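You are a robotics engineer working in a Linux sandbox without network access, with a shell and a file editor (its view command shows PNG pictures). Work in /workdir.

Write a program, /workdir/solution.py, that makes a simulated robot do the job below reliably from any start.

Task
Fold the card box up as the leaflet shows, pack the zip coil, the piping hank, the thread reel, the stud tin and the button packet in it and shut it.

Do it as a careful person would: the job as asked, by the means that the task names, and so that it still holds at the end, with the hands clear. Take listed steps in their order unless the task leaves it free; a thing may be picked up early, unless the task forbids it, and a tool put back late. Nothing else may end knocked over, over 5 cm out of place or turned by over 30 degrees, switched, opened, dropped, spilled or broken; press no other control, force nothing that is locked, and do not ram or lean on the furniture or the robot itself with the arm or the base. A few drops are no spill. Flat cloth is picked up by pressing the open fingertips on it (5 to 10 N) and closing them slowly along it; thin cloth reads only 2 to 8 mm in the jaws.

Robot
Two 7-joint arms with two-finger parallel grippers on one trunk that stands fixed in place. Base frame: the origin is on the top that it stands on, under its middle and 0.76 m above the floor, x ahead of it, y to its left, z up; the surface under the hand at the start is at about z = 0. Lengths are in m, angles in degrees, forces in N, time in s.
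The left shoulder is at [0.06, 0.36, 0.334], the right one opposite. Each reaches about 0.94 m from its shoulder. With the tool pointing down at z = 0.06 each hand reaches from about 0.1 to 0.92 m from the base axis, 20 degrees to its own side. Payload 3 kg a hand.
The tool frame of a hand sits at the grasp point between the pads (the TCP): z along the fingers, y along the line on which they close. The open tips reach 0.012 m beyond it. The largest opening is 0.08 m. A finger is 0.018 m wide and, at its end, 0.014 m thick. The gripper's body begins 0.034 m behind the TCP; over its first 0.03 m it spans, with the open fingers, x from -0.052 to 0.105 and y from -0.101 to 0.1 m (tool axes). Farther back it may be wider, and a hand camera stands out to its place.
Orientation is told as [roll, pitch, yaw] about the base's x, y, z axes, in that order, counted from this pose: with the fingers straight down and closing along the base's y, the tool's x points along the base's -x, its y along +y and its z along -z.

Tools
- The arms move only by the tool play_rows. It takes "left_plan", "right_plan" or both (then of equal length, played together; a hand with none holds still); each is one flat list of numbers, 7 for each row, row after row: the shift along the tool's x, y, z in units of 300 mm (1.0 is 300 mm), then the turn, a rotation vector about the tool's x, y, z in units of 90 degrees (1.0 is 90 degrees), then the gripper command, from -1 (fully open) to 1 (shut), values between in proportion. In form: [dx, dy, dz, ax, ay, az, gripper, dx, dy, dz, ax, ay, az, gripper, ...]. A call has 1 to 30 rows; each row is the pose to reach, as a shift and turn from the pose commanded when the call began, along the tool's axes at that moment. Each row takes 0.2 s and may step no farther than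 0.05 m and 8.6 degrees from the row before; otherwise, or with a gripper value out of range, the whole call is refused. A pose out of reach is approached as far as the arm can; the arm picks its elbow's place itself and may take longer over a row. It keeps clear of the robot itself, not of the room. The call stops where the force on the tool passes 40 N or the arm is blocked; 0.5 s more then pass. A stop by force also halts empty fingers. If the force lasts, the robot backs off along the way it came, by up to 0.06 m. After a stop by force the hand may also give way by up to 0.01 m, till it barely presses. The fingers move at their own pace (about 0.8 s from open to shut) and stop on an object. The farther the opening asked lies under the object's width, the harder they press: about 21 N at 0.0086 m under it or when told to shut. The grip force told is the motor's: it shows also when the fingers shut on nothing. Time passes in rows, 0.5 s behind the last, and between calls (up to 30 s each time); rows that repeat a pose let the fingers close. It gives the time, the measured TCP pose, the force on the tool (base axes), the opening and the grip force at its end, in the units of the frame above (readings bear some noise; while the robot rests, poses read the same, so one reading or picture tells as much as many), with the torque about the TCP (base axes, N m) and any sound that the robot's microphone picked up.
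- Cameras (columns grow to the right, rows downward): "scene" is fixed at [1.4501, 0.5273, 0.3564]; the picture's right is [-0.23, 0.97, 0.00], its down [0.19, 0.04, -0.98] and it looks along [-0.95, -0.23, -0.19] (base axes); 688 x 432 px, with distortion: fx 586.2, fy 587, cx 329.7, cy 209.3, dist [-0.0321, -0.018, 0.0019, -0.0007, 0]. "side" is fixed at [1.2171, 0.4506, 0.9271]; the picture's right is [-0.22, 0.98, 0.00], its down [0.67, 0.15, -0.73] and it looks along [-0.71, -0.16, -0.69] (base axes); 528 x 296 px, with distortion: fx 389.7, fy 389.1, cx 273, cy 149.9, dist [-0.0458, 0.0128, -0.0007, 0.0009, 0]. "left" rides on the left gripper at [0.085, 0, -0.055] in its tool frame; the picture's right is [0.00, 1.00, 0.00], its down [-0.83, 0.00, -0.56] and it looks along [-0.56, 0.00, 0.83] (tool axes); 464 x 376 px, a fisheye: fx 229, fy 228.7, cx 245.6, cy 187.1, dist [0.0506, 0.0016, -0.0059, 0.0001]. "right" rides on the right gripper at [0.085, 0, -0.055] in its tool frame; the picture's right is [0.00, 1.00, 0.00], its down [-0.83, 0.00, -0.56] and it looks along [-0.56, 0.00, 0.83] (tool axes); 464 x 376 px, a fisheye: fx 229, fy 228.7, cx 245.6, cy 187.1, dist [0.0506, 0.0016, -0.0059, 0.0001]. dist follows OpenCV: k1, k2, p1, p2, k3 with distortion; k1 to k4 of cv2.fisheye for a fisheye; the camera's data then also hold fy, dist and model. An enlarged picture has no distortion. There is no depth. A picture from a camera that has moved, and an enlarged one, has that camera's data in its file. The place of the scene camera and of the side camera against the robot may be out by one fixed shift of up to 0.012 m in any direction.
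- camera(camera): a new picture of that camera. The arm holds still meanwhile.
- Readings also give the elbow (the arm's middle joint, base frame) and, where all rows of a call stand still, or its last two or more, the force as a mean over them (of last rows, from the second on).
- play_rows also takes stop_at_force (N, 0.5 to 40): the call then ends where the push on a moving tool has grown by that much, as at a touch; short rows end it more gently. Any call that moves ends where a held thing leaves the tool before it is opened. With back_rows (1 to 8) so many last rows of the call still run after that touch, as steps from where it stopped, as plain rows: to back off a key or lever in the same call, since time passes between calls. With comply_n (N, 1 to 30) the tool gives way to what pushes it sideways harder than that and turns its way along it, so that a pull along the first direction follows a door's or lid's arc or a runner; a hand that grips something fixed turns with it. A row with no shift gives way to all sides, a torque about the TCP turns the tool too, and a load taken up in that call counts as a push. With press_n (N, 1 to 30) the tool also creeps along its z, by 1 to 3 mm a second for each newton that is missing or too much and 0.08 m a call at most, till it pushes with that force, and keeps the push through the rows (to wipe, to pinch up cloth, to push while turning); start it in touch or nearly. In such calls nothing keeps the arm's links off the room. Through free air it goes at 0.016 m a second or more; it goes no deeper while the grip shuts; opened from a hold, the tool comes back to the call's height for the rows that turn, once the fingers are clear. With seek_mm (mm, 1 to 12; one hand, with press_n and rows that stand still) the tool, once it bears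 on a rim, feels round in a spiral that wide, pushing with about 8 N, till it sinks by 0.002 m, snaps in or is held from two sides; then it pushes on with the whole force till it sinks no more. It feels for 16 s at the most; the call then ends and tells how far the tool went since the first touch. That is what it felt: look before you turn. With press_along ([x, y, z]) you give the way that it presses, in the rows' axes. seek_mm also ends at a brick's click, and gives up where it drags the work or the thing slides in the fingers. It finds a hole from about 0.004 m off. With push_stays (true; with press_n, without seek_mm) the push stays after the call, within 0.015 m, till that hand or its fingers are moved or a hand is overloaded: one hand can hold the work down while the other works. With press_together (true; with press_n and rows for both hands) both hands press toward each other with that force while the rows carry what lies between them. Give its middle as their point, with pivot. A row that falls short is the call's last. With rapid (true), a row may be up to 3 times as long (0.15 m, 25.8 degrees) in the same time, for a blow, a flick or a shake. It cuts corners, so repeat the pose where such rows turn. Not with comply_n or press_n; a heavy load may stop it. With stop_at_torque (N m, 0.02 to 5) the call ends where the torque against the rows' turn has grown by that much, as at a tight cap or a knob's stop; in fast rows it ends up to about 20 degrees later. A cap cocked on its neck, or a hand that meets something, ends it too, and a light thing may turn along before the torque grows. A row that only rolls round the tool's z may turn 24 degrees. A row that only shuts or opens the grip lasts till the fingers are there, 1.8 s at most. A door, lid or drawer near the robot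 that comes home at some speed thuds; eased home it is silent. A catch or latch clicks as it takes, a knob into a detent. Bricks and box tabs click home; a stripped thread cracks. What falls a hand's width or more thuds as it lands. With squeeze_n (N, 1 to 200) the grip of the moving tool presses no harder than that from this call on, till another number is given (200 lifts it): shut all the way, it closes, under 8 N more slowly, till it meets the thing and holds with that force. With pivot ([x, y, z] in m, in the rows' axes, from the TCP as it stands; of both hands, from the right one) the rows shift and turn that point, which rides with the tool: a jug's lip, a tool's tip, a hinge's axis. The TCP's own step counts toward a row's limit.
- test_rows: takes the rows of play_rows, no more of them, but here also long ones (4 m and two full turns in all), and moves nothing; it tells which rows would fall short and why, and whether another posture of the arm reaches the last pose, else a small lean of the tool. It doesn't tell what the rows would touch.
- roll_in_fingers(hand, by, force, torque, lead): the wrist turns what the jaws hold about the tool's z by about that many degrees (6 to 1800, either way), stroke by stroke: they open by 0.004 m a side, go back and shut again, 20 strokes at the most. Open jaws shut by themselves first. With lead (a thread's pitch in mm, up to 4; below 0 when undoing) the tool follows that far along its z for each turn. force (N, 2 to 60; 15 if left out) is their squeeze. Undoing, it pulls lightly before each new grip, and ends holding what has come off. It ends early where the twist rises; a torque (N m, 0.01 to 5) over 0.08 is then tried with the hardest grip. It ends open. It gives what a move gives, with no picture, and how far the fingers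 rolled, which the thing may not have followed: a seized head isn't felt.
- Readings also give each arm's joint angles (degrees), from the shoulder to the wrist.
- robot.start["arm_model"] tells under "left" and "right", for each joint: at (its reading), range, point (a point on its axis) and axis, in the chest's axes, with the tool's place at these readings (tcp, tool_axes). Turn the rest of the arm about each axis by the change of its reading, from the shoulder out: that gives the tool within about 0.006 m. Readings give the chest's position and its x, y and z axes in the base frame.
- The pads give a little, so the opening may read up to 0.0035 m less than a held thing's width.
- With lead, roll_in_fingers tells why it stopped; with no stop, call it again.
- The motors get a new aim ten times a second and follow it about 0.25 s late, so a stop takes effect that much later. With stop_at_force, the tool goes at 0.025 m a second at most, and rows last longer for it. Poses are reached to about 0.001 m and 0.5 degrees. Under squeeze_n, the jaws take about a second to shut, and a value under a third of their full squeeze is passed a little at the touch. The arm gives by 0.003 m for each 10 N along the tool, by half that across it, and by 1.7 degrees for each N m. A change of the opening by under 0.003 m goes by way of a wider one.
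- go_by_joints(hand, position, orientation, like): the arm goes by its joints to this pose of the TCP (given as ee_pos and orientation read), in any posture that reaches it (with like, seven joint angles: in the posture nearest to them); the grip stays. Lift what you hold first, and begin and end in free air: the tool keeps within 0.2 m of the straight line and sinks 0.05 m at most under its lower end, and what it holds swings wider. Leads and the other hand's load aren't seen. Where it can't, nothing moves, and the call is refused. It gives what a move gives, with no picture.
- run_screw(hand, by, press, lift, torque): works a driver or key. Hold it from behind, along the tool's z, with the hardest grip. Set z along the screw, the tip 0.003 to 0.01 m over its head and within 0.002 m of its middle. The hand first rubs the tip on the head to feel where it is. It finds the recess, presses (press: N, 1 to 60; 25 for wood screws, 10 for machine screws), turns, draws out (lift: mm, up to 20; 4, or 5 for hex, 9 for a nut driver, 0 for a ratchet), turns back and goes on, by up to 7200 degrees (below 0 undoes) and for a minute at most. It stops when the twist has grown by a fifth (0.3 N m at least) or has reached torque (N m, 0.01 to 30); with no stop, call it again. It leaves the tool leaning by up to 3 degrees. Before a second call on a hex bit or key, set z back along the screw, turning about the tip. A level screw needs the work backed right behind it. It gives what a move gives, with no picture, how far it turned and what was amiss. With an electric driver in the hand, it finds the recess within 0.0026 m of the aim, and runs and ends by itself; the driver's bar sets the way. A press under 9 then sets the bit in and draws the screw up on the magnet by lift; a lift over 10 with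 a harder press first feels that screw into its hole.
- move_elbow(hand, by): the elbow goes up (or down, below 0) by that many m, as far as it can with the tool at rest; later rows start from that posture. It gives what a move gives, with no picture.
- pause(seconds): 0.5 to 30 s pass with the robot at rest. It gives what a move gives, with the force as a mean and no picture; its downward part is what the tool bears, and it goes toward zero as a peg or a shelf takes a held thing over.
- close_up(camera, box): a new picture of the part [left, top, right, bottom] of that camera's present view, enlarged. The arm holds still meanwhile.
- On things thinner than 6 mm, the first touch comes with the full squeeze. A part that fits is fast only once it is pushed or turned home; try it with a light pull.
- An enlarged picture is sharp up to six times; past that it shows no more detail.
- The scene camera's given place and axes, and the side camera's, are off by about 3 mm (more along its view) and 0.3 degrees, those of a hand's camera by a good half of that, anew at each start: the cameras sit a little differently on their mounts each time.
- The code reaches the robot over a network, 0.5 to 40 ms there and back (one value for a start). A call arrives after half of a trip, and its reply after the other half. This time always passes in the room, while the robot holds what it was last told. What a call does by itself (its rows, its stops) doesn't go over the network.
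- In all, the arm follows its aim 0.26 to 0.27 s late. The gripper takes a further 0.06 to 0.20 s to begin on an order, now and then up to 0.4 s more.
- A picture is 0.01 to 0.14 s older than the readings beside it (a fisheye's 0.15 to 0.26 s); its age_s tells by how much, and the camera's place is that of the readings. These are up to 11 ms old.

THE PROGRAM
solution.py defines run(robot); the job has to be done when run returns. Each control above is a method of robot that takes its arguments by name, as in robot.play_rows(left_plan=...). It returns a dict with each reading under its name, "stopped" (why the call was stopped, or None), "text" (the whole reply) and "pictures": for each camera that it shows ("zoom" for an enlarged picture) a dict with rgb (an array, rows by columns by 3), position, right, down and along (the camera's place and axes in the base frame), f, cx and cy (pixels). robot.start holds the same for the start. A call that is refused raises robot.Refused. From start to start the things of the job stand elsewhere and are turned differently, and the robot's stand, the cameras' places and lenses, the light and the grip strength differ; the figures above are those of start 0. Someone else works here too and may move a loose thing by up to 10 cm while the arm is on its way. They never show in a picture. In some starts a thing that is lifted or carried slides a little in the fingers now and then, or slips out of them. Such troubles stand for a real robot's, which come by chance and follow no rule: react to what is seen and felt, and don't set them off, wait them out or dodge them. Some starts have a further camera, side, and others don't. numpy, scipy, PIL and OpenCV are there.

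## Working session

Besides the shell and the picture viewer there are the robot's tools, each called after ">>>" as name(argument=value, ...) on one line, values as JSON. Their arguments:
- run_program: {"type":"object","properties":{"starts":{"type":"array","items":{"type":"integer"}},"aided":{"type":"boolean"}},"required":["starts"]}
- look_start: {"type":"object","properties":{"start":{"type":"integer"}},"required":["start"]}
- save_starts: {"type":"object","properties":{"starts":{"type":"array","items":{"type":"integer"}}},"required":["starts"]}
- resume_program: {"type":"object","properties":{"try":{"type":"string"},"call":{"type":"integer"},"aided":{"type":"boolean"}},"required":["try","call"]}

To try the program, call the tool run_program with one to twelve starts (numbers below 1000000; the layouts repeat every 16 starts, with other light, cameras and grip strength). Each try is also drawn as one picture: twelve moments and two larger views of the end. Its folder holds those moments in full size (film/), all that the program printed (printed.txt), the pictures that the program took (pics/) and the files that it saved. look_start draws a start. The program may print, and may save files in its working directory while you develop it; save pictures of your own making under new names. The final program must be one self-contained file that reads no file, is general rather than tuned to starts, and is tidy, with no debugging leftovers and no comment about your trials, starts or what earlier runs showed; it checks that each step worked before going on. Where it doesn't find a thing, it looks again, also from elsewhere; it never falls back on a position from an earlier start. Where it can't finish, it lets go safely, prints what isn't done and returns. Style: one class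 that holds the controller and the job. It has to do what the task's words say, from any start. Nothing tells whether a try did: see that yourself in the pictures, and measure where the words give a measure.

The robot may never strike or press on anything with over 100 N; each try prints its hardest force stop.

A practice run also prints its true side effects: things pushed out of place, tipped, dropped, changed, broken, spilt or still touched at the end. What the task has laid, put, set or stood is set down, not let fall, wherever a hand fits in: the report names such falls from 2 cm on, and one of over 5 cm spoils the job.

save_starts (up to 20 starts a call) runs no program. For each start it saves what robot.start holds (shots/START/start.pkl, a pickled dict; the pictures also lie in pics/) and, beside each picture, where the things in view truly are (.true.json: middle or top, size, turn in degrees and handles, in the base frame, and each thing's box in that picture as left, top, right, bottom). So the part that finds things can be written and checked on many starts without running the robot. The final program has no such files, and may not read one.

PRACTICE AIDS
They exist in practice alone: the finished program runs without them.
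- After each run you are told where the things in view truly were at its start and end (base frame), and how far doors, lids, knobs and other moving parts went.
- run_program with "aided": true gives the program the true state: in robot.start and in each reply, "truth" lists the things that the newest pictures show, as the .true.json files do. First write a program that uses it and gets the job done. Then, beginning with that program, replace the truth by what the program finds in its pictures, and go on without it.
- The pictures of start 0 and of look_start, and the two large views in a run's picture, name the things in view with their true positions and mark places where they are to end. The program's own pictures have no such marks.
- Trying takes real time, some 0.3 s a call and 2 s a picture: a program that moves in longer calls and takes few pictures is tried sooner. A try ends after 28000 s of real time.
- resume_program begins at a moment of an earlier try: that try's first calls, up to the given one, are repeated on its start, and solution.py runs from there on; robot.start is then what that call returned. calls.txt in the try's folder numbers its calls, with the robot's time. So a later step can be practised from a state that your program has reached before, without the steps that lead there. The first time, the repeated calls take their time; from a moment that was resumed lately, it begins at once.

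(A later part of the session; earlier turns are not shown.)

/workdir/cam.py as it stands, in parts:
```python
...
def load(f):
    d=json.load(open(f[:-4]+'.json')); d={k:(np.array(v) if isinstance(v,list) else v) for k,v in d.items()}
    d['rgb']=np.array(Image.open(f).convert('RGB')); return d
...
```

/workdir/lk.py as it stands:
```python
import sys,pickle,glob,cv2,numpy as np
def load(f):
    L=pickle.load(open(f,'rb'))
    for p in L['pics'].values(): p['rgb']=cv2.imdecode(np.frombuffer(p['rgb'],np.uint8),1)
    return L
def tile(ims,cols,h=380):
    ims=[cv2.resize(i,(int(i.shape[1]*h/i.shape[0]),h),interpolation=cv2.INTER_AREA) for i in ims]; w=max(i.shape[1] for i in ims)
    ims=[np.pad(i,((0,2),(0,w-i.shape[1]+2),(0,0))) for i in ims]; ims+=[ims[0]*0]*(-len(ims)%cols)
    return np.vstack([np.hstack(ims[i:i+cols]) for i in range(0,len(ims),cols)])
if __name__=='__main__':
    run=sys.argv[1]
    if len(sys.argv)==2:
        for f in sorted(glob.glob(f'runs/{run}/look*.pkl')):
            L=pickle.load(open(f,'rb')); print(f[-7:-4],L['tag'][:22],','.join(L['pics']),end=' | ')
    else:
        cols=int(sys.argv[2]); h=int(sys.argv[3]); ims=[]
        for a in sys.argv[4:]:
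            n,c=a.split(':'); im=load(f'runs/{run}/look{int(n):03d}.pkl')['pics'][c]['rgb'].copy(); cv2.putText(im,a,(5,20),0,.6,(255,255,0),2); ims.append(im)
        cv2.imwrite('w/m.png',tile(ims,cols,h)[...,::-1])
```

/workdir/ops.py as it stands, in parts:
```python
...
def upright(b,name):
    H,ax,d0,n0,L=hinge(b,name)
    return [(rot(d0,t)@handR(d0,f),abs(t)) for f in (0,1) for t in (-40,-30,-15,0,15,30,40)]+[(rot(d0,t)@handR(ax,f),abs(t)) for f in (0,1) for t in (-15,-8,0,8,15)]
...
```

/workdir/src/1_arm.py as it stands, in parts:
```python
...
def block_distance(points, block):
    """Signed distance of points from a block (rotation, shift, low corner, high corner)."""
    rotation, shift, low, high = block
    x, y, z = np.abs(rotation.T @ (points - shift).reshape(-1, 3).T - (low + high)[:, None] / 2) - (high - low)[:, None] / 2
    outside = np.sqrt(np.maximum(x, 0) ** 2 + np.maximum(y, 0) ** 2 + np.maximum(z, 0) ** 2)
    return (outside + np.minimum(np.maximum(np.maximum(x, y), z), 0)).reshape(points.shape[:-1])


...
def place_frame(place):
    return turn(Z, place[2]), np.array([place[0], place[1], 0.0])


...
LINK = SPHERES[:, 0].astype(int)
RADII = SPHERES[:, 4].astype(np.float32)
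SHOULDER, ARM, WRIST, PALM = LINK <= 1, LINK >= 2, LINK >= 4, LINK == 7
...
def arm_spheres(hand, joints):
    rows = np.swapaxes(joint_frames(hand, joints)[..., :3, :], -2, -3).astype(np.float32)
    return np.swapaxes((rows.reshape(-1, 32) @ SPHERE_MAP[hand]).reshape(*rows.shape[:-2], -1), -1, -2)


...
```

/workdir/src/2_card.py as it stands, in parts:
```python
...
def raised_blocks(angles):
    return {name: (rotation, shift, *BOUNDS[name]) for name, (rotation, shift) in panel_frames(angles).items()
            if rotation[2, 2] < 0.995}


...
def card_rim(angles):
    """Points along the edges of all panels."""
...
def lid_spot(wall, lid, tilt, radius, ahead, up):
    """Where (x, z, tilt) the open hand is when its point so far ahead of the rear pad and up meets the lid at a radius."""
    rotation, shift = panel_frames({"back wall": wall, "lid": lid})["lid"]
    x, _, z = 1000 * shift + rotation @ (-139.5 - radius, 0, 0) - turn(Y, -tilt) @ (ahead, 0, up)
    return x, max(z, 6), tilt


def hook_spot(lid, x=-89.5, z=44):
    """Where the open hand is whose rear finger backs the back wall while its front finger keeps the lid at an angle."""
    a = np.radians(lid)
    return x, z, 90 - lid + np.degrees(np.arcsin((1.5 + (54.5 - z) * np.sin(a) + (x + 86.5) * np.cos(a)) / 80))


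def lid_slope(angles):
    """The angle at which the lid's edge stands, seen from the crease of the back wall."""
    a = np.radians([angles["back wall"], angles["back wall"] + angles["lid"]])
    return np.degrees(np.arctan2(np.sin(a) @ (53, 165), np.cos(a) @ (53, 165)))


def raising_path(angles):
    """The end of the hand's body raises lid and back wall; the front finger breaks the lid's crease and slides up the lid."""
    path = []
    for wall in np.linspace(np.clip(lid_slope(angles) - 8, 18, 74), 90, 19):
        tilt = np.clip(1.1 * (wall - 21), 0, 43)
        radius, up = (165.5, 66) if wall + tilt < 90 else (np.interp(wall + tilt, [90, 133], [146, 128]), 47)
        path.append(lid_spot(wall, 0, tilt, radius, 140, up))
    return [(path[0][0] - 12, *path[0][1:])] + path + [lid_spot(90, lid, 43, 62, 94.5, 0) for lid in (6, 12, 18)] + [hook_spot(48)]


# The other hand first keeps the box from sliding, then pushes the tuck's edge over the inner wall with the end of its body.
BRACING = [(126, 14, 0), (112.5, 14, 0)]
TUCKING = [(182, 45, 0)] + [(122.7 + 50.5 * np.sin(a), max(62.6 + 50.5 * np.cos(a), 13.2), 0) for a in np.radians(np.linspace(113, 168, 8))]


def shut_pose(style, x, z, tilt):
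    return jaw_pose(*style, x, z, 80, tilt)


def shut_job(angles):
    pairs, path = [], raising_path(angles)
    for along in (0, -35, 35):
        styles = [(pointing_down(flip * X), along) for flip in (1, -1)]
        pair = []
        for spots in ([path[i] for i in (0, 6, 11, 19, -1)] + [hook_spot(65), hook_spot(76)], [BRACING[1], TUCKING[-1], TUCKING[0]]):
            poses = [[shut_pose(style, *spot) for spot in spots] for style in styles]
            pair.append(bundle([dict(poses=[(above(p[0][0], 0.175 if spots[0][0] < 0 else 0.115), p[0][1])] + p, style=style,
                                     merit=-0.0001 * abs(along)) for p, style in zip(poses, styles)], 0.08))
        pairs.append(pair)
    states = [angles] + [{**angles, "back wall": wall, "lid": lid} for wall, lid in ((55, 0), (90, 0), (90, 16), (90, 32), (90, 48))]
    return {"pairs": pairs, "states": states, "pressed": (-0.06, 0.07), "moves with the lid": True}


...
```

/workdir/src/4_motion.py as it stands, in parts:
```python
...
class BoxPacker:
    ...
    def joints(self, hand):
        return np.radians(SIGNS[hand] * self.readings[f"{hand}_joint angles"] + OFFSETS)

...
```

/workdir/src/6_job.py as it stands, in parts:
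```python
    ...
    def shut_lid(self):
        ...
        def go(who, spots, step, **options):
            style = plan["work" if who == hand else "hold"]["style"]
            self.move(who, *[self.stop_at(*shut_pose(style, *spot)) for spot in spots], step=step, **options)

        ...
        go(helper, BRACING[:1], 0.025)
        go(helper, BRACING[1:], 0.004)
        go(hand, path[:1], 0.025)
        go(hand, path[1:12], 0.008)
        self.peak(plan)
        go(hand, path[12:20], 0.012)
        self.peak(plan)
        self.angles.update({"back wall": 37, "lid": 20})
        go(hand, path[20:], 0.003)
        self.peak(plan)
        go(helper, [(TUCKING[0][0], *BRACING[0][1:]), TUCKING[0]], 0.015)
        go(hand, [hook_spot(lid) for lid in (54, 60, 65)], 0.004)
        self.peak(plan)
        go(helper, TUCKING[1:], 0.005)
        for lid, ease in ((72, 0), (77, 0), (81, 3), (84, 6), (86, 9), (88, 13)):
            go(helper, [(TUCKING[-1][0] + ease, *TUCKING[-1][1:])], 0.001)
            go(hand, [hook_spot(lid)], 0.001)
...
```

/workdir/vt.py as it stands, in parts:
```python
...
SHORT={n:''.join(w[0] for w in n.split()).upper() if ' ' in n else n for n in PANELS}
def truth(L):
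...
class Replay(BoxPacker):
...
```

View /workdir/w/m.png

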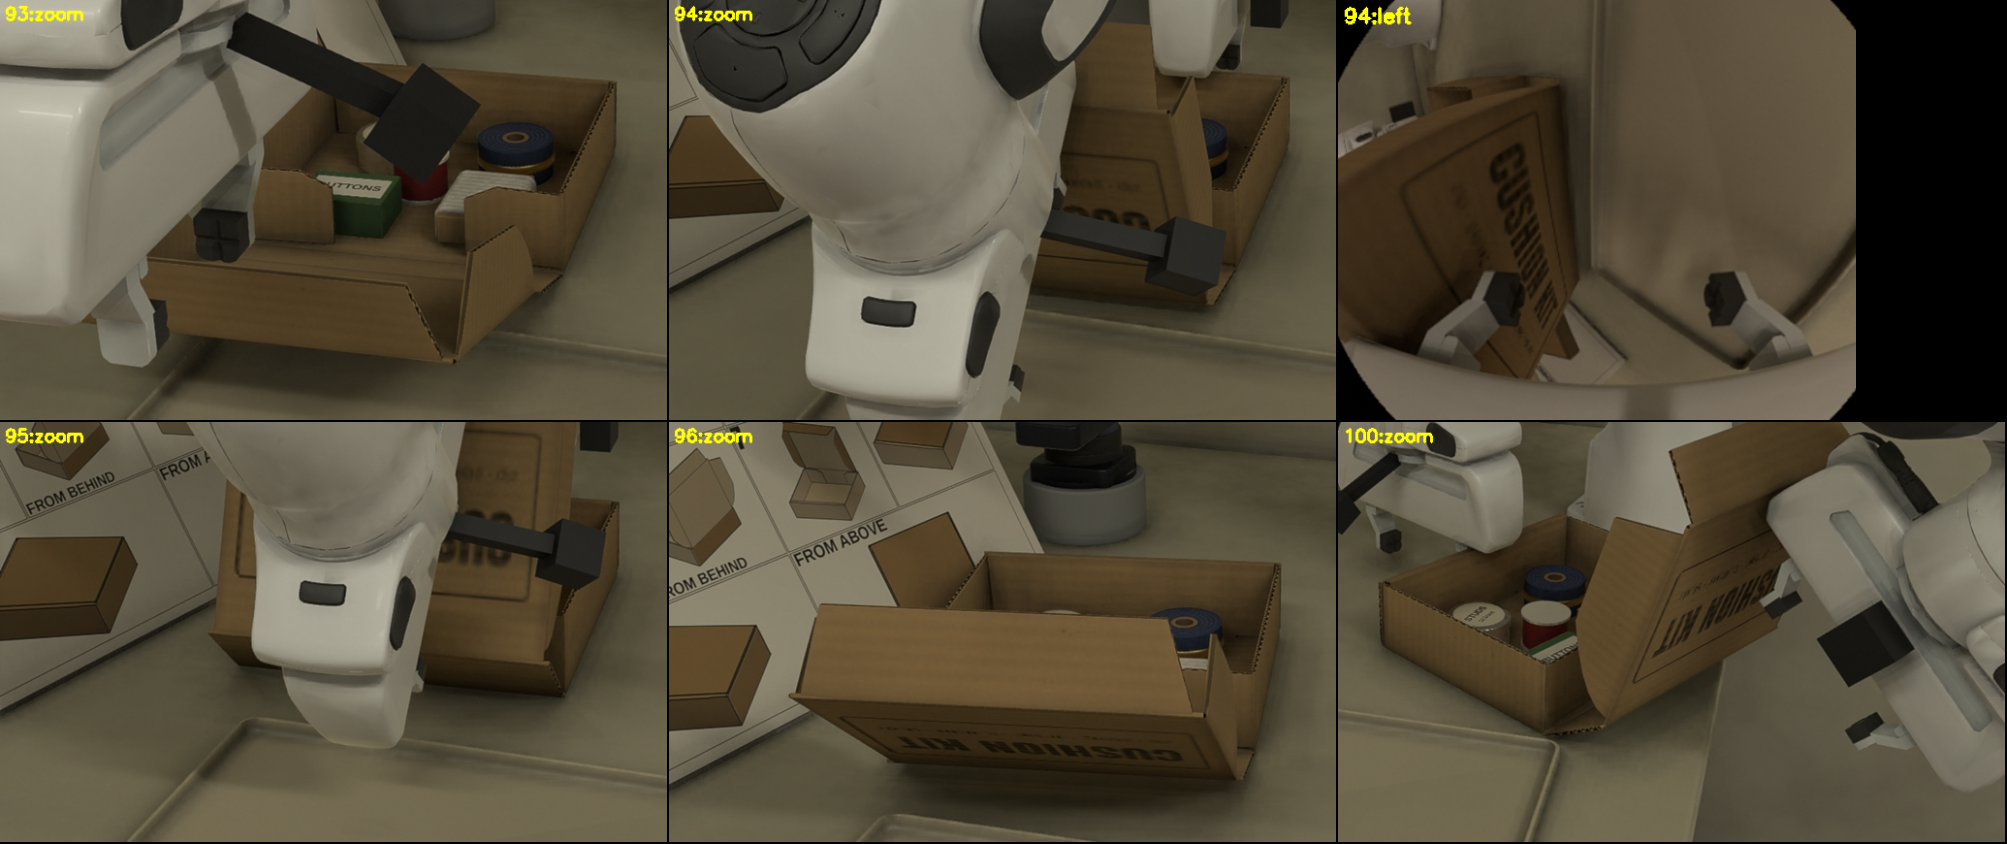

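```bash
cd /workdir; sed -n 64,275p src/4_motion.py
```

```text
    def move(self, hand, *stops, step=0.04, **options):
        """Goes straight from stop to stop; each is a point or a dict of `point`, `rotation`, `opening`, `step`."""
        (point, rotation), opening, rows = self.aim[hand], self.opening[hand], []
        for stop in stops:
            stop = stop if isinstance(stop, dict) else dict(point=stop)
            goal, facing, opening = stop.get("point", point), stop.get("rotation", rotation), stop.get("opening", opening)
            spin = Rotation.from_matrix(rotation.T @ facing).as_rotvec()
            count = max(1, int(np.ceil(max(norm(goal - point) / stop.get("step", step), np.degrees(norm(spin)) / 8))))
            rows += [(point + (goal - point) * k, rotation @ Rotation.from_rotvec(spin * k).as_matrix(), opening)
                     for k in np.arange(1, count + 1) / count]
            point, rotation = goal, facing
        self.play(hand, rows, **options)

    def grip(self, hand, opening, rows=4, **options):
        self.play(hand, [(*self.aim[hand], opening)] * rows, **options)

    def push(self, hand, way, newtons, step, ease=False):
        """Creeps along a way until the hand pushes with that force, or back if it may ease; tells whether it does."""
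        for _ in range(6):
            missing = newtons + self.force(hand) @ way
            if ease and missing < -3:
                self.move(hand, self.aim[hand][0] + way * missing / 4000, step=step)
                return True
            if missing < 1.5 + 0.04 * newtons:
                return True
            self.move(hand, self.aim[hand][0] + way * np.clip(missing / 3000, 0.001, 0.0035), step=step)
        return False

    def take(self, hand, rows=5, squeeze=200):
        """Shuts the jaws and gives the width of what they hold."""
        self.gripping[hand] = 0.08
        self.grip(hand, 0, rows, squeeze_n=squeeze)
        self.gripping[hand] = np.clip(self.readings[f"{hand}_grip_width"] + 0.009, 0.03, 0.08)
        return self.readings[f"{hand}_grip_width"]

    def release(self, hand):
        if hand in self.gripping:
            self.grip(hand, self.gripping[hand], 3, squeeze_n=200)
            del self.gripping[hand]

    def let_go(self):
        """Opens what grips and lifts the hands that are at work, the one that came last first."""
        while self.busy:
            hand = self.busy.pop()
            for aside in (0, 0, 0.02, 0.04):
                with contextlib.suppress(InterruptedError):
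                    self.release(hand)
                    point = self.pose(hand)[0]
                    point += aside * unit((point - FOOT[OTHER[hand]]) * [1, 1, 0])
                    self.move(hand, dict(point=point + Z * 0.003, step=0.004), above(point))
                    break

    # -------------------------------------------------------------------------------------------------- clearances

    def room_for_spheres(self, centres, radii):
        """Clearance of spheres on a forearm or hand from the leaflet, the tray, the robot's pole and its feet."""
        x, y, z = np.moveaxis(centres, -1, 0)
        room = np.minimum(block_distance(centres, self.leaflet) - 0.01, block_distance(centres, self.tray))
        room = np.minimum(room, np.hypot(x + 0.11 * z, y) - np.interp(z, [0.16, 0.17, 0.38, 0.45], [0.075, 0.04, 0.04, 0.065]))
        to_foot = np.sqrt((x - FOOT["left"][0]) ** 2 + (np.abs(y) - FOOT["left"][1]) ** 2 + np.maximum(z - 0.12, 0) ** 2)
        walls = np.minimum(np.minimum(x + 0.21, 0.85 - x), np.minimum(y + 0.53, 0.85 - y))
        return (np.minimum(np.minimum(room, to_foot - 0.107), walls) - radii).min(-1)

    def room_for_arm(self, hand, spheres, blocks):
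        """Clearance of an arm from the room, both shoulders and the tall parts of the box."""
        links = ARM & ~PALM
        room = np.minimum(self.room_for_spheres(spheres[..., ARM, :], RADII[ARM]), (spheres[..., links, 2] - RADII[links]).min(-1) - 0.07)
        room = np.minimum(room, sphere_gap(spheres[..., WRIST, :], RADII[WRIST], spheres[..., SHOULDER, :], RADII[SHOULDER]) + 0.006)
        shoulder = FOOT[OTHER[hand]] + np.outer((0.17, 0.25, 0.333), Z)
        room = np.minimum(room, sphere_gap(spheres[..., ARM, :], RADII[ARM], shoulder, np.full(3, 0.06)))
        for block in blocks:
            room = np.minimum(room, (block_distance(spheres[..., links, :], block) - RADII[links]).min(-1))
        return room

    @staticmethod
    def card_blocks(place, states, least_height=0.0):
        frame, origin = place_frame(place)
        return [(frame @ r, origin + frame @ s, low, high) for state in states for r, s, low, high in raised_blocks(state).values()
                if s[2] + np.maximum(r[2] * low, r[2] * high).sum() > least_height]

    def overhang(self, places, rim):
        """How far the box's weight lies beyond a safe line inside the table's left edge."""
        s = np.sin(np.radians(places[..., 2]))
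        weight = np.maximum(-0.04 * s, -0.08 * s) if rim[:, 0].min() < -0.25 else np.maximum(0.035, -0.07 * s)
        return places[..., 1] + weight + 0.035 - self.table_edge

    def supported(self, job, places):
        """Whether the spots of the box on which a job presses lie on the table."""
        spots = places[..., 1:2] + np.array(job.get("pressed", (0,))) * np.sin(np.radians(places[..., 2:]))
        return (spots < self.table_edge - 0.003).all(-1) | ("pressed" not in job)

    def room_for_box(self, places, rim, leeway=0.0):
        """Clearance of the card's rim at the places. What lies flat passes under the robot's foot and pole."""
        yaw = np.radians(places[..., 2:])
        c, s = np.cos(yaw), np.sin(yaw)
        x, y = places[..., :1] + c * rim[:, 0] - s * rim[:, 1], places[..., 1:2] + s * rim[:, 0] + c * rim[:, 1]
        ground = np.stack([x, y, 0 * x], -1)
        room = np.minimum(block_distance(ground, self.leaflet_foot), block_distance(ground + np.outer(rim[:, 2], Z), self.tray))
        up = rim[:, 2] > 0.008
        behind, aside = FOOT["left"][0] - x[..., up], y[..., up] - FOOT["left"][1]
        to_foot = np.hypot(behind - np.clip(behind, 0, 0.1), aside + 0.004) - 0.094
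        room[..., up] = np.minimum(room[..., up], np.minimum(to_foot, np.hypot(x[..., up], y[..., up]) - 0.055))
        return np.minimum(np.minimum(room, x + 0.22).min(-1), leeway - self.overhang(places, rim))

    # ---------------------------------------------------------------------------------------------------- postures

    def postures(self, hand, options, place, blocks, step=9.0, most=60, avoid=None):
        """Postures that carry a hand through options of a bundle: arrays of clearance, merit, option and joint path."""
        if not options["options"]:
            return None
        frame, origin = place_frame(place)
        points, rotations = origin + options["points"] @ frame.T, frame @ options["rotations"]
        palm = points[..., None, :] + SPHERES[PALM, 1:4] @ np.swapaxes(rotations, -1, -2)
        room = np.minimum(self.room_for_spheres(palm, RADII[PALM]),
                          self.room_for_spheres(tip_spheres(points, rotations, options["width"]), 0.012)).min(1)
        if avoid is not None:
            pressed = (points[:, -1, 1] < self.table_edge - 0.015) | (options["width"] == 0.08)
            apart = sphere_gap(palm[:, -1, None, None], RADII[PALM], avoid[..., WRIST, :], RADII[WRIST]).min(2).max(1)
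            room = np.where(pressed, np.minimum(room, apart), -1)
        wrist = norm(points - 0.207 * rotations[..., 2] - FOOT[hand] - 0.333 * Z).min(1)
        rank = np.minimum(room, 0.018) + options["merit"] + 0.3 * np.minimum(wrist - 0.3, 0)
        chosen = [i for i in np.argsort(-rank) if room[i] > -0.003 and wrist[i] > 0.19][:most]
        if not chosen:
            return None
        joints, index = solve_arm(hand, points[chosen, 0], rotations[chosen, 0], step)
        index, (low, high) = np.array(chosen)[index], LIMITS[hand]
        clear, path = np.minimum(room[index], 0.018), np.zeros((len(index), 0, 7))
        for k in range(points.shape[1]):
            if not len(index):
                return None
            if k:
                joints, miss = follow(hand, joints, points[index, k], rotations[index, k])
                clear = np.where(miss > 0.003, -1, clear)
            slack = np.minimum(joints - low, high - joints)
            slack[:, 3] = np.minimum(2 * slack[:, 3], -0.6 - joints[:, 3])
            clear = np.minimum(clear, np.minimum(0.15 * (slack.min(1) - 0.06), self.room_for_arm(hand, arm_spheres(hand, joints), blocks)))
            path, good = np.concatenate([path, joints[:, None]], 1), clear > -0.003
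            joints, index, clear, path = joints[good], index[good], clear[good], path[good]
        if not len(index):
            return None
        start = path[:, 0]
        merit = (options["merit"][index] - 0.004 * start[:, 2] ** 2 - 0.002 * np.abs(start[:, 4]) - 0.008 * (np.abs(start[:, 1]) < 0.1)
                 - 0.001 * np.abs(start - self.joints(hand)).sum(1) + self.random.normal(0, 0.0005, len(index)))
        for posture in (q for name, q in self.shunned if name == hand):
            clear[np.abs(start - posture).max(1) < 0.2] = -0.002
        return clear, merit, index, path

    def plan_hand(self, hand, work, hold, place, job):
        """The best postures for `hand` to do the work while the other one holds, or keeps away if `hold` is None."""
        other, states = OTHER[hand], job["states"]
        blocks = self.card_blocks(place, states, 0.075)
        found = self.postures(hand, work, place, [] if job.get("moves with the lid") else blocks)
        if found is None:
            return None
        clear, merit, index, path = found
        best = []
        for i in np.argsort(-clear - merit):
            if len(best) < 10 and all(np.abs(path[i, 0] - path[j, 0]).max() > 0.45 for j in best):
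                best.append(i)
        spheres = arm_spheres(hand, path[best])
        if hold is None:
            idle = np.vstack([self.joints(other), PARKED[other]])
            room = np.minimum(self.room_in_passing(other, idle, self.card_blocks(place, states)) + 0.01, 0.018)
            partner = room, np.r_[0.006, 0, 0, 0], None, idle[:, None]
        else:
            partner = self.postures(other, hold, place, blocks, 15.0, 36, spheres)
            if partner is None:
                return None
        partner_spheres, plan = arm_spheres(other, partner[3]), None
        for i, poses in zip(best, spheres):
            both, alive = np.minimum(partner[0], clear[i]), np.arange(len(partner[0]))
            for pose, k in [(pose, -1) for pose in poses[::-1]] + [(poses[k and -1], k) for k in range(partner[3].shape[1] - 1)]:
                alive = alive[both[alive] + merit[i] + partner[1][alive] > (plan["score"] if plan else -0.1)]
                if len(alive):
                    both[alive] = np.minimum(both[alive], sphere_gap(partner_spheres[alive, k], RADII, pose, RADII))
            score = both[alive] + merit[i] + partner[1][alive] + 5 * np.minimum(both[alive], 0)
            if len(alive) and (plan is None or score.max() > plan["score"]):
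                j = alive[score.argmax()]
                plan = dict(score=score.max(), clear=both[j], hand=hand, work=work["options"][index[i]],
                            hold=hold and hold["options"][partner[2][j]], postures={hand: path[i, 0], other: partner[3][j, 0]})
        return plan

    def plan_job(self, job, place):
        if not self.supported(job, place):
            return None
        plans = [self.plan_hand(hand, work, hold, place, job)
                 for work, hold in job["pairs"] for hand in job.get("hands", HANDS)]
        plan = max((p for p in plans if p and p["clear"] > 0), key=lambda p: p["score"], default=None)
        return plan if plan and ("needs" not in job or job["needs"](place)) else None

    def plan_alone(self, options, width=0.0, hands=HANDS, place=None):
        """The best way for one hand to follow one of the options, which are given in the base frame."""
        place = self.place if place is None else place
        frame, origin = place_frame(place)
        local = [dict(o, poses=[(frame.T @ (p - origin), frame.T @ r) for p, r in o["poses"]]) for o in options]
        return self.plan_job(dict(pairs=[(bundle(local, width), None)], states=[self.angles], hands=hands), place)

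    # ------------------------------------------------------------------------------------------------------ travel

    def room_in_passing(self, hand, joints, blocks, other=None):
        spheres, tool = arm_spheres(hand, joints), joint_frames(hand, joints)[:, 7]
        room = self.room_for_arm(hand, spheres, ())
        if other is not None:
            room = np.minimum(room, sphere_gap(spheres, RADII, arm_spheres(OTHER[hand], other), RADII))
        tips = tip_spheres(tool[:, :3, 3], tool[:, :3, :3], self.opening[hand])
        centres, radii = np.concatenate([spheres[:, WRIST], tips], 1), np.r_[RADII[WRIST], np.full(4, 0.036 if hand in self.gripping else 0.016)]
        room = np.minimum(room, np.minimum(self.room_for_spheres(tips, 0.016), (centres[..., 2] - radii).min(-1) - 0.045))
        for block in blocks:
            room = np.minimum(room, (block_distance(centres, block) - radii).min(-1) - 0.01)
        return room
```

```bash
cd /workdir; sed -n 1,135p src/1_arm.py; sed -n 180,227p src/1_arm.py
```

```text
"""Folds a card mailer box as its leaflet shows, packs five sewing notions in it and shuts it.

The box has its own frame: origin under the middle of its floor, X from the lid towards the front wall, Y towards the
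right side, Z up. Its place on the table is (x, y, yaw). Every fold is described in that frame as a list of options
for the hand that works and for the hand that holds the card down. The controller looks for a place at which both arms
can carry out one pair of options, slides the box there, folds, and checks the result in its pictures.
"""
import contextlib
import functools
import itertools
import re

import cv2
import numpy as np
from scipy import linalg, sparse
from scipy.sparse.csgraph import dijkstra
from scipy.spatial.transform import Rotation

X, Y, Z = np.eye(3)
HANDS = ("left", "right")
OTHER = {"left": "right", "right": "left"}
DOWN = np.diag([-1.0, 1.0, -1.0])


# ---------------------------------------------------------------------------------------------------------- geometry

def turn(axis, degrees):
    x, y, z = axis
    k = np.array([[0, -z, y], [z, 0, -x], [-y, x, 0]]) / (x * x + y * y + z * z) ** 0.5
    a = np.radians(degrees)
    return np.eye(3) + np.sin(a) * k + (1 - np.cos(a)) * k @ k


def cross(a, b):
    return a[..., [1, 2, 0]] * b[..., [2, 0, 1]] - a[..., [2, 0, 1]] * b[..., [1, 2, 0]]


def dot(a, b):
    return np.einsum("...i,...i", a, b)


def norm(a):
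    return np.sqrt(dot(a, a))


def unit(a):
    return a / norm(a)[..., None]


def block_distance(points, block):
    """Signed distance of points from a block (rotation, shift, low corner, high corner)."""
    rotation, shift, low, high = block
    x, y, z = np.abs(rotation.T @ (points - shift).reshape(-1, 3).T - (low + high)[:, None] / 2) - (high - low)[:, None] / 2
    outside = np.sqrt(np.maximum(x, 0) ** 2 + np.maximum(y, 0) ** 2 + np.maximum(z, 0) ** 2)
    return (outside + np.minimum(np.maximum(np.maximum(x, y), z), 0)).reshape(points.shape[:-1])


def sphere_gap(a, a_radii, b, b_radii):
    """Least distance between two sets of spheres, less what the robot itself keeps between its parts."""
    square = (a * a).sum(-1)[..., :, None] + (b * b).sum(-1)[..., None, :] - 2 * a @ np.swapaxes(b, -1, -2)
    return (np.sqrt(np.maximum(square, 0)) - a_radii[:, None] - b_radii).min((-1, -2)) - 0.022


def place_frame(place):
    return turn(Z, place[2]), np.array([place[0], place[1], 0.0])


def place_span(a, b):
    """How far apart two places are, a turn counted by the way that the walls make."""
    d = np.abs(np.asarray(a) - b)
    return np.hypot(d[..., 0], d[..., 1]) + 0.002 * d[..., 2]


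def place_line(a, b, step):
    return a + (b - a) * np.linspace(0, 1, int(place_span(a, b) / step) + 2)[:, None]


# -------------------------------------------------------------------------------------------------------------- arms

LINK_A = (0, 0, 0, 0.0825, -0.0825, 0, 0.088)
LINK_D = (0.333, 0, 0.316, 0, 0.384, 0, 0)
LINK_TWIST = np.radians([0, -90, 90, 90, -90, 90, 90])
TOOL = np.array([[-1, 0, 0, 0], [0, -1, 0, 0], [0, 0, 1, 0.207], [0, 0, 0, 1]])
FOOT = {"left": np.array([0.06, 0.36, 0.001]), "right": np.array([0.06, -0.36, 0.001])}
SIGNS = {"left": np.array([-1, 1, -1, -1, -1, -1, -1]), "right": np.array([1, 1, 1, -1, 1, -1, 1])}
OFFSETS = np.array([0, 0, 0, 0, 0, 180, 0])
LIMITS = {hand: np.radians([[-164, -99, -164, -174, -164, 1, low], [164, 99, 164, -6, 164, 213, low + 328]])
          for hand, low in (("left", -119), ("right", -209))}
PARKED = {"left": np.radians([(35, -25, 0, -135, 0, 110, 30), (75, -20, 0, -125, 0, 105, 60), (0, -15, 0, -105, 0, 90, 0)]),
          "right": np.radians([(30, -25, 0, -115, 0, 90, 0), (45, -20, 0, -95, 0, 75, 0), (0, -30, 0, -115, 0, 85, 0)])}

# Spheres that cover the right arm (link, x, y, z, radius); link 7 is the hand. The left arm is its mirror image.
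SPHERES = np.array(
    [(0, 0, -.08, 0, .055), (0, 0, -.03, 0, .06), (0, 0, 0, -.12, .06), (0, 0, 0, -.17, .06),
     (1, 0, 0, .03, .055), (1, 0, 0, .08, .055), (1, 0, -.06, .03, .055), (1, 0, -.12, 0, .055), (1, 0, -.17, 0, .055),
     (2, 0, 0, -.06, .05), (2, 0, 0, -.1, .06), (2, .08, .06, 0, .052), (2, .08, .02, 0, .052),
     (3, 0, 0, .02, .052), (3, 0, 0, .06, .052), (3, -.08, .095, 0, .055), (3, -.08, .06, 0, .052),
     (4, 0, .03, 0, .05), (4, 0, .082, 0, .05), (4, 0, 0, -.22, .052), (4, 0, .052, -.18, .04), (4, 0, .08, -.14, .032),
     (4, 0, .087, -.1, .032), (4, 0, .093, -.055, .034),
     (5, 0, 0, .009, .05), (5, .088, .035, 0, .045), (5, .088, 0, 0, .045), (5, .088, -.03, 0, .045),
     (7, 0, 0, -.127, .045), (7, .085, 0, -.06, .024), (7, .055, 0, -.085, .022), (7, -.034, 0, -.055, .021)]
    + [(7, 0, y, z, .028) for y in (-.078, -.04, 0, .04, .078) for z in (-.055, -.08)])
LINK = SPHERES[:, 0].astype(int)
RADII = SPHERES[:, 4].astype(np.float32)
SHOULDER, ARM, WRIST, PALM = LINK <= 1, LINK >= 2, LINK >= 4, LINK == 7
MIRROR = np.where(((LINK % 2 == 0) | PALM)[:, None], [1, -1, 1], [1, 1, -1])
SPHERE_MAP = {hand: np.einsum("nk,nj->kjn", np.eye(8)[LINK], np.c_[SPHERES[:, 1:4] * mirror, np.ones(len(LINK))])
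              .reshape(32, -1).astype(np.float32) for hand, mirror in (("left", MIRROR), ("right", 1))}


def joint_frames(hand, joints):
    """The frames of the seven links and of the tool, for any stack of postures."""
    joints = np.asarray(joints)
    links = np.zeros(joints.shape + (4, 4))
    c, s, ca, sa = np.cos(joints), np.sin(joints), np.cos(LINK_TWIST), np.sin(LINK_TWIST)
    links[..., 0, 0], links[..., 0, 1], links[..., 0, 3], links[..., 3, 3] = c, -s, LINK_A, 1
    links[..., 1, 0], links[..., 1, 1], links[..., 1, 2], links[..., 1, 3] = s * ca, c * ca, -sa, -sa * LINK_D
    links[..., 2, 0], links[..., 2, 1], links[..., 2, 2], links[..., 2, 3] = s * sa, c * sa, ca, ca * LINK_D
    links[..., 0, :3, 3] += FOOT[hand]
    frames = list(itertools.accumulate(np.moveaxis(links, -3, 0), np.matmul))
    return np.stack(frames + [frames[-1] @ TOOL], -3)


def arm_spheres(hand, joints):
    rows = np.swapaxes(joint_frames(hand, joints)[..., :3, :], -2, -3).astype(np.float32)
    return np.swapaxes((rows.reshape(-1, 32) @ SPHERE_MAP[hand]).reshape(*rows.shape[:-2], -1), -1, -2)


def tip_spheres(points, rotations, width):
    """Spheres of 0.014 m radius round the fingers."""
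    local = np.array([(0, side * (width / 2 + out), z) for side in (1, -1) for out, z in ((0.006, 0.0), (0.013, -0.02))])
    return points[..., None, :] + local @ np.swapaxes(rotations, -1, -2)


def solve_arm(hand, points, rotations, step):
    return joints, np.abs(error).max(1)


# -------------------------------------------------------------------------------------------------------------- hand

TIP = 0.0123
PAD = 0.0145
BODY = np.array(
    [(side * x, y, z) for y in np.linspace(-0.1, 0.1, 21) for side in (1, -1)
     for x, z in ((.006, -.0345), (.019, -.0345), (.023, -.046), (.026, -.06), (.027, -.08), (.028, -.105))]
    + [(0, y, z) for y in (-0.101, 0.101) for z in (-.046, -.06, -.08, -.1)]
    + [(x, y, z) for y in (-0.016, 0, 0.016) for x, z in ((-.052, -.045), (-.04, -.045), (-.052, -.06), (-.052, -.081), (.075, -.063),
                                                          (.096, -.049), (.11, -.069), (.06, -.077), (.04, -.087))])


def finger_points(width, step=0.0115):
    """Points on the two fingers at an opening, in the tool's frame."""
    points = []
    for z in np.arange(TIP, -0.0346, -step):
        outer = PAD + np.clip((-0.0055 - z) * 0.55, 0, 0.0105)
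        inner, half = (0.0, 0.009) if z > -0.0056 else (outer - 0.011, 0.01)
        points += [(x, y, z) for x in (-half, half) for y in np.linspace(inner, outer, 4)] + [(0, outer, z)]
    points = np.array(points) + Y * width / 2
    return np.vstack([points, points * [1, -1, 1]])


SHUT_FINGERS = finger_points(0, 0.0015)


def lowest_point(points):
    """The middle of the lowest of the points."""
    bottom = points[:, 2].min()
    return np.r_[points[points[:, 2] < bottom + 0.001, :2].mean(0), bottom]


def pointing_down(closing):
    return np.stack([cross(closing, -Z), closing, -Z], 1)


def leanings(yaws, pitches, rolls=(0,)):
    return [(turn(Z, yaw) @ DOWN @ turn(X, roll) @ turn(Y, pitch), abs(pitch) + abs(roll))
            for yaw in yaws for pitch in pitches for roll in rolls]


def above(point, height=0.115):
    return np.r_[point[:2], max(height, point[2] + 0.03)]
```

```bash
cd /workdir; cat > t11.py <<'E'
exec(open('vt.py').read())
import json
log=json.load(open('runs/075_start69/log.json'))
for k in range(645,659): l=log[k]; print(k,l.get('call'),l['left_ee_pos'],l['left_orientation'],l['left_force'],l['right_force'])
for run,ns in (('075_start69',(93,94)),('075_start59',(86,87)),('075_start62',(81,)),('075_start63',(86,))):
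  for n in ns:
    L=lk.load(f'runs/{run}/look{n:03d}.pkl'); P,A=truth(L); print(run,n,P,{SHORT[k]:v for k,v in A.items() if k in('back wall','lid','tuck')},{SHORT[k]:round(v,1) for k,v in L['angles'].items() if k in('back wall','lid','tuck')})
    b=Replay(L); A={**L['angles'],**A}; sp=arm_spheres('left',b.joints('left')); F,o=place_frame(P)
    r,s,lo,hi=raised_blocks(A)['tuck']; d=block_distance((sp-o)@F,(r,s,lo,hi))-RADII
    print('  tuck tip',1000*(s+r@[-.348,0,0]),'nearest sphere',d.argmin(),LINK[d.argmin()],'%.3f'%d.min(),'links %.3f'%d[~PALM].min(),'start body end x',raising_path(L['angles'])[0][0]+140)
E
timeout 100 python3 t11.py
```

```text
Traceback (most recent call last):
  File "/workdir/t11.py", line 4, in <module>
    for k in range(645,659): l=log[k]; print(k,l.get('call'),l['left_ee_pos'],l['left_orientation'],l['left_force'],l['right_force'])
                                                             ~^^^^^^^^^^^^^^^
KeyError: 'left_ee_pos'
```

```bash
cd /workdir; sed -i "s/l\['left_ee_pos'\],l\['left_orientation'\],l\['left_force'\],l\['right_force'\]/l.get('left_ee_pos'),l.get('left_orientation'),l.get('left_force'),l.get('right_force')/" t11.py; timeout 100 python3 t11.py
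```

```text
645 camera None None None None
646 play_rows [0.714, 0.2026, 0.1754] [0.2, -0.2, -84.5] [0.5, 0.1, 0.6] [-0.2, 0.0, 0.8]
647 play_rows [0.714, 0.2026, 0.1754] [0.2, -0.2, -84.5] [0.1, -1.0, 0.4] [-0.4, -0.4, 0.4]
648 play_rows [0.714, 0.2026, 0.1754] [0.2, -0.2, -84.5] [0.1, 0.1, 0.3] [-0.1, 0.2, 0.2]
649 play_rows [0.714, 0.2026, 0.1754] [0.2, -0.2, -84.5] [-0.6, -0.1, 0.0] [0.6, -0.8, -0.1]
650 play_rows [0.714, 0.2029, 0.0194] [-0.2, -0.2, -84.5] [1.5, 1.2, 1.3] [-0.8, 0.0, 0.7]
651 play_rows [0.5553, 0.187, 0.0781] [-41.6, -0.3, -84.3] [2.3, 0.5, 4.0] [-4.0, 0.2, 1.2]
652 camera None None None None
653 close_up None None None None
654 play_rows [0.4471, 0.1771, 0.0894] [-42.9, 0.0, -84.3] [0.9, 0.3, 0.7] [-0.4, 0.1, -0.2]
655 camera None None None None
656 close_up None None None None
657 play_rows [0.4162, 0.175, 0.0941] [-48.1, -0.4, -84.0] [4.7, -1.2, 3.4] [-4.6, -1.3, 1.4]
658 play_rows [0.415, 0.1753, 0.0938] [-47.5, -0.4, -84.0] [1.1, -0.4, 2.1] [0.5, 0.2, 0.6]
075_start69 93 [  0.3   0.1 185.8] {'tuck': 56.5} {'BW': 17.9, 'lid': 0.7, 'tuck': 56.6}
  tuck tip [-304.5    0.   113.5] nearest sphere 40 7 0.091 links 0.214 start body end x -306.76937430205345
075_start69 94 [  0.3   0.1 185.5] {'lid': 54.7, 'tuck': 73.9} {'BW': 18.5, 'lid': 0.2, 'tuck': 56.5}
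  tuck tip [-146.4    0.   200.3] nearest sphere 40 7 0.015 links 0.128 start body end x -306.76937430205345
075_start59 86 [  0.4   0.4 234.2] {'lid': -1.0, 'tuck': 57.7} {'BW': 19.6, 'lid': -0.5, 'tuck': 60.6}
  tuck tip [-303.2    0.   115. ] nearest sphere 32 7 0.090 links 0.214 start body end x -306.76937430205345
075_start59 87 [  0.4   0.4 233.9] {'BW': 54.1, 'lid': 5.5, 'tuck': 57.9} {'BW': 20.6, 'lid': -2.2, 'tuck': 59.7}
  tuck tip [-180.4    0.   226.1] nearest sphere 32 7 -0.002 links 0.091 start body end x -306.76937430205345
075_start62 81 [   0.4    0.2 -137.7] {'tuck': 58.5} {'BW': 22.3, 'lid': 0.6, 'tuck': 58.1}
  tuck tip [-294.2    0.   129.5] nearest sphere 40 7 0.078 links 0.202 start body end x -306.76937430205345
075_start63 86 [  0.3   0.3 234.4] {'lid': -1.2, 'tuck': 57.7} {'BW': 19.1, 'lid': -0.8, 'tuck': 57.5}
  tuck tip [-304.5    0.   112.5] nearest sphere 40 7 0.092 links 0.215 start body end x -306.76937430205345
```

```bash
cd /workdir; python3 - <<'E'
p='src/2_card.py'; s=open(p).read()
a=s.index("def raising_path"); b=s.index("# The other hand first keeps")
s=s[:a]+'''def raising_path(angles):
    """The end of the hand's body raises lid and back wall; the front finger breaks the lid's crease and slides up the lid.

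    Where that crease is soft already, the back wall lags behind, so the finger first gets under it and sets it upright.
    """
    path = []
    for wall in np.linspace(np.clip(lid_slope(angles) - 8, 18, 74), 90, 19):
        tilt = np.clip(1.1 * (wall - 21), 0, 43)
        radius, up = (165.5, 66) if wall + tilt < 90 else (np.interp(wall + tilt, [90, 133], [146, 128]), 47)
        path.append(lid_spot(wall, 0, tilt, radius, 140, up))
    if angles["lid"] < 10:
        path += [lid_spot(90, lid, 43, 62, 94.5, 0) for lid in (6, 12, 18)]
    else:
        path += [(-220, 6, 18), (-198, 6, 19), (-175, 6, 26), lid_spot(90, 44, 31, 8, 94.5, 0), lid_spot(90, 44, 38, 40, 94.5, 0)]
    behind_tuck = 1000 * card_rim(angles)[:, 0].min() - 154
    return [(min(path[0][0] - 12, behind_tuck), *path[0][1:])] + path + [hook_spot(48)]


'''+s[b:]
s=s.replace("[path[i] for i in (0, 6, 11, 19, -1)]","[path[i] for i in (0, 6, 11, 19, 20, -1)]")
open(p,'w').write(s)
p='src/6_job.py'; s=open(p).read()
s=s.replace("go(hand, path[20:], 0.003)","go(hand, path[20:], 0.003, stop_at_force=20)")
open(p,'w').write(s)
E
timeout 60 python3 lk.py 075_start59 3 376 59:left 67:left 69:left 79:left 83:left 77:left; cp w/m.png w/m1.png;  timeout 60 python3 lk.py 075_start63 3 376 68:left 69:left 72:left; python3 -c "
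import cv2,numpy as np
cv2.imwrite('w/m.png',np.vstack([cv2.imread('w/m1.png'),cv2.imread('w/m.png')]))"; sed -n 1,75p src/3_sight.py
```

```text
# ------------------------------------------------------------------------------------------------------------- sight

CAMERAS = ("scene", "left", "right")
# How far each camera may sit off its given place (m) and axes (rad), as a covariance.
MOUNT_PLAY = np.diag(np.repeat([0.008, 0.005, 0.0012, 0.003, 0.0012, 0.003], 3) ** 2)


def colours(rgb):
    """Lightness, warmth and greenness as logarithms, which exposure and colour cast only shift."""
    red, green, blue = np.moveaxis(np.log(np.asarray(rgb, np.float32) + 4), -1, 0)
    return np.stack([(red + green + blue) / 3, red - blue, 2 * green - red - blue], -1)


def mounted(view, error):
    """The view with its camera shifted and turned a little in its own axes."""
    axes = np.stack([view["right"], view["down"], view["along"]], 1)
    return dict(view, origin=view["position"] + axes @ error[:3], axes=axes @ Rotation.from_rotvec(error[3:]).as_matrix())


def project(view, points):
    x, y, z = np.moveaxis((points - view["origin"]) @ view["axes"], -1, 0)
    radius = np.hypot(x, y) + 1e-9
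    angle = np.minimum(np.arctan2(radius, z), 1.45)
    scale = (angle * np.polyval([*view["dist"][::-1], 1], angle ** 2) if view.get("model") == "fisheye" else np.tan(angle)) / radius
    return np.stack([view["cx"] + view["f"] * scale * x, view["cy"] + view.get("fy", view["f"]) * scale * y], -1) - 0.5


def sample(view, pixels):
    """The three colours, counted from those of the flat card, and the free range at the pixels."""
    count = pixels.size // 2
    grid = np.resize(pixels.astype(np.float32), (count // 512 + 1, 512, 2))
    return cv2.remap(view["maps"], grid, None, cv2.INTER_LINEAR).reshape(-1, 4)[:count].reshape(*pixels.shape[:-1], 4) - view["tint"]


def free_range(view, centres, radii):
    """For each pixel, how far the camera sees before one of the spheres is in the way."""
    rows, columns = np.indices(view["rgb"].shape[:2])
    lit = np.hypot(columns - view["cx"], rows - view["cy"]) < 1.12 * view["f"]
    depth, distance = np.where(lit, 3, 0).astype(np.float32), norm(centres - view["origin"])
    rays, sines = unit(centres - view["origin"]), np.minimum(radii / distance, 1)
    across, around = unit(cross(rays, view["axes"][:, 0] + 0.01)), np.linspace(0, 2 * np.pi, 14, endpoint=False)[:, None, None]
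    cones = rays * np.sqrt(1 - sines ** 2)[:, None] + sines[:, None] * (np.cos(around) * across + np.sin(around) * cross(rays, across))
    outlines, ahead = project(view, view["origin"] + cones).astype(np.int32), cones @ view["axes"][:, 2]
    for i in np.argsort(radii - distance):
        if sines[i] < 0.9 and ahead[:, i].max() > 0.3 and ahead[:, i].min() > -0.7:
            cv2.fillPoly(depth, [outlines[:, i].copy()], float(distance[i] - radii[i]))
    return depth * lit


def cardness(values):
    return np.clip(1.1 + values[..., 1] / 0.22, 0, 1) * np.clip(2 - np.abs(values[..., 2] - 0.3 * values[..., 1]) / 0.25, 0, 1)


def search(score, centre, spread, count=600, rounds=7):
    """The parameters within centre ± spread that score best, and their score; each round samples round the best so far."""
    random, spread = np.random.default_rng(0), np.array(spread, float)
    tried = np.vstack([centre, centre + spread * random.uniform(-1, 1, (count, len(spread)))])
    scores, step = score(tried), spread * 2 / count ** (1 / np.count_nonzero(spread))
    for k in range(rounds):
        best = np.argsort(-scores)[:max(24 >> k, 3)]
        fresh = tried[random.choice(best, 240 >> min(k, 1))] + step * 0.6 ** k * random.normal(0, 0.6, (240 >> min(k, 1), len(spread)))
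        tried, scores = np.vstack([tried[best], fresh]), np.r_[scores[best], score(fresh)]
    return tried[scores.argmax()], scores.max()


def placed(points, places):
    """The points (n, 3) at each of the places (x, y, yaw)."""
    yaw = np.radians(places[:, 2:3])
    c, s = np.cos(yaw), np.sin(yaw)
    x, y, z = points.T
    return np.stack([places[:, :1] + c * x - s * y, places[:, 1:2] + s * x + c * y, z + 0 * c], -1)


# A state of the card is its place followed by the angles of all panels but the floor, so panel i turns by entry i + 2.
ORDER = list(PANELS)
```

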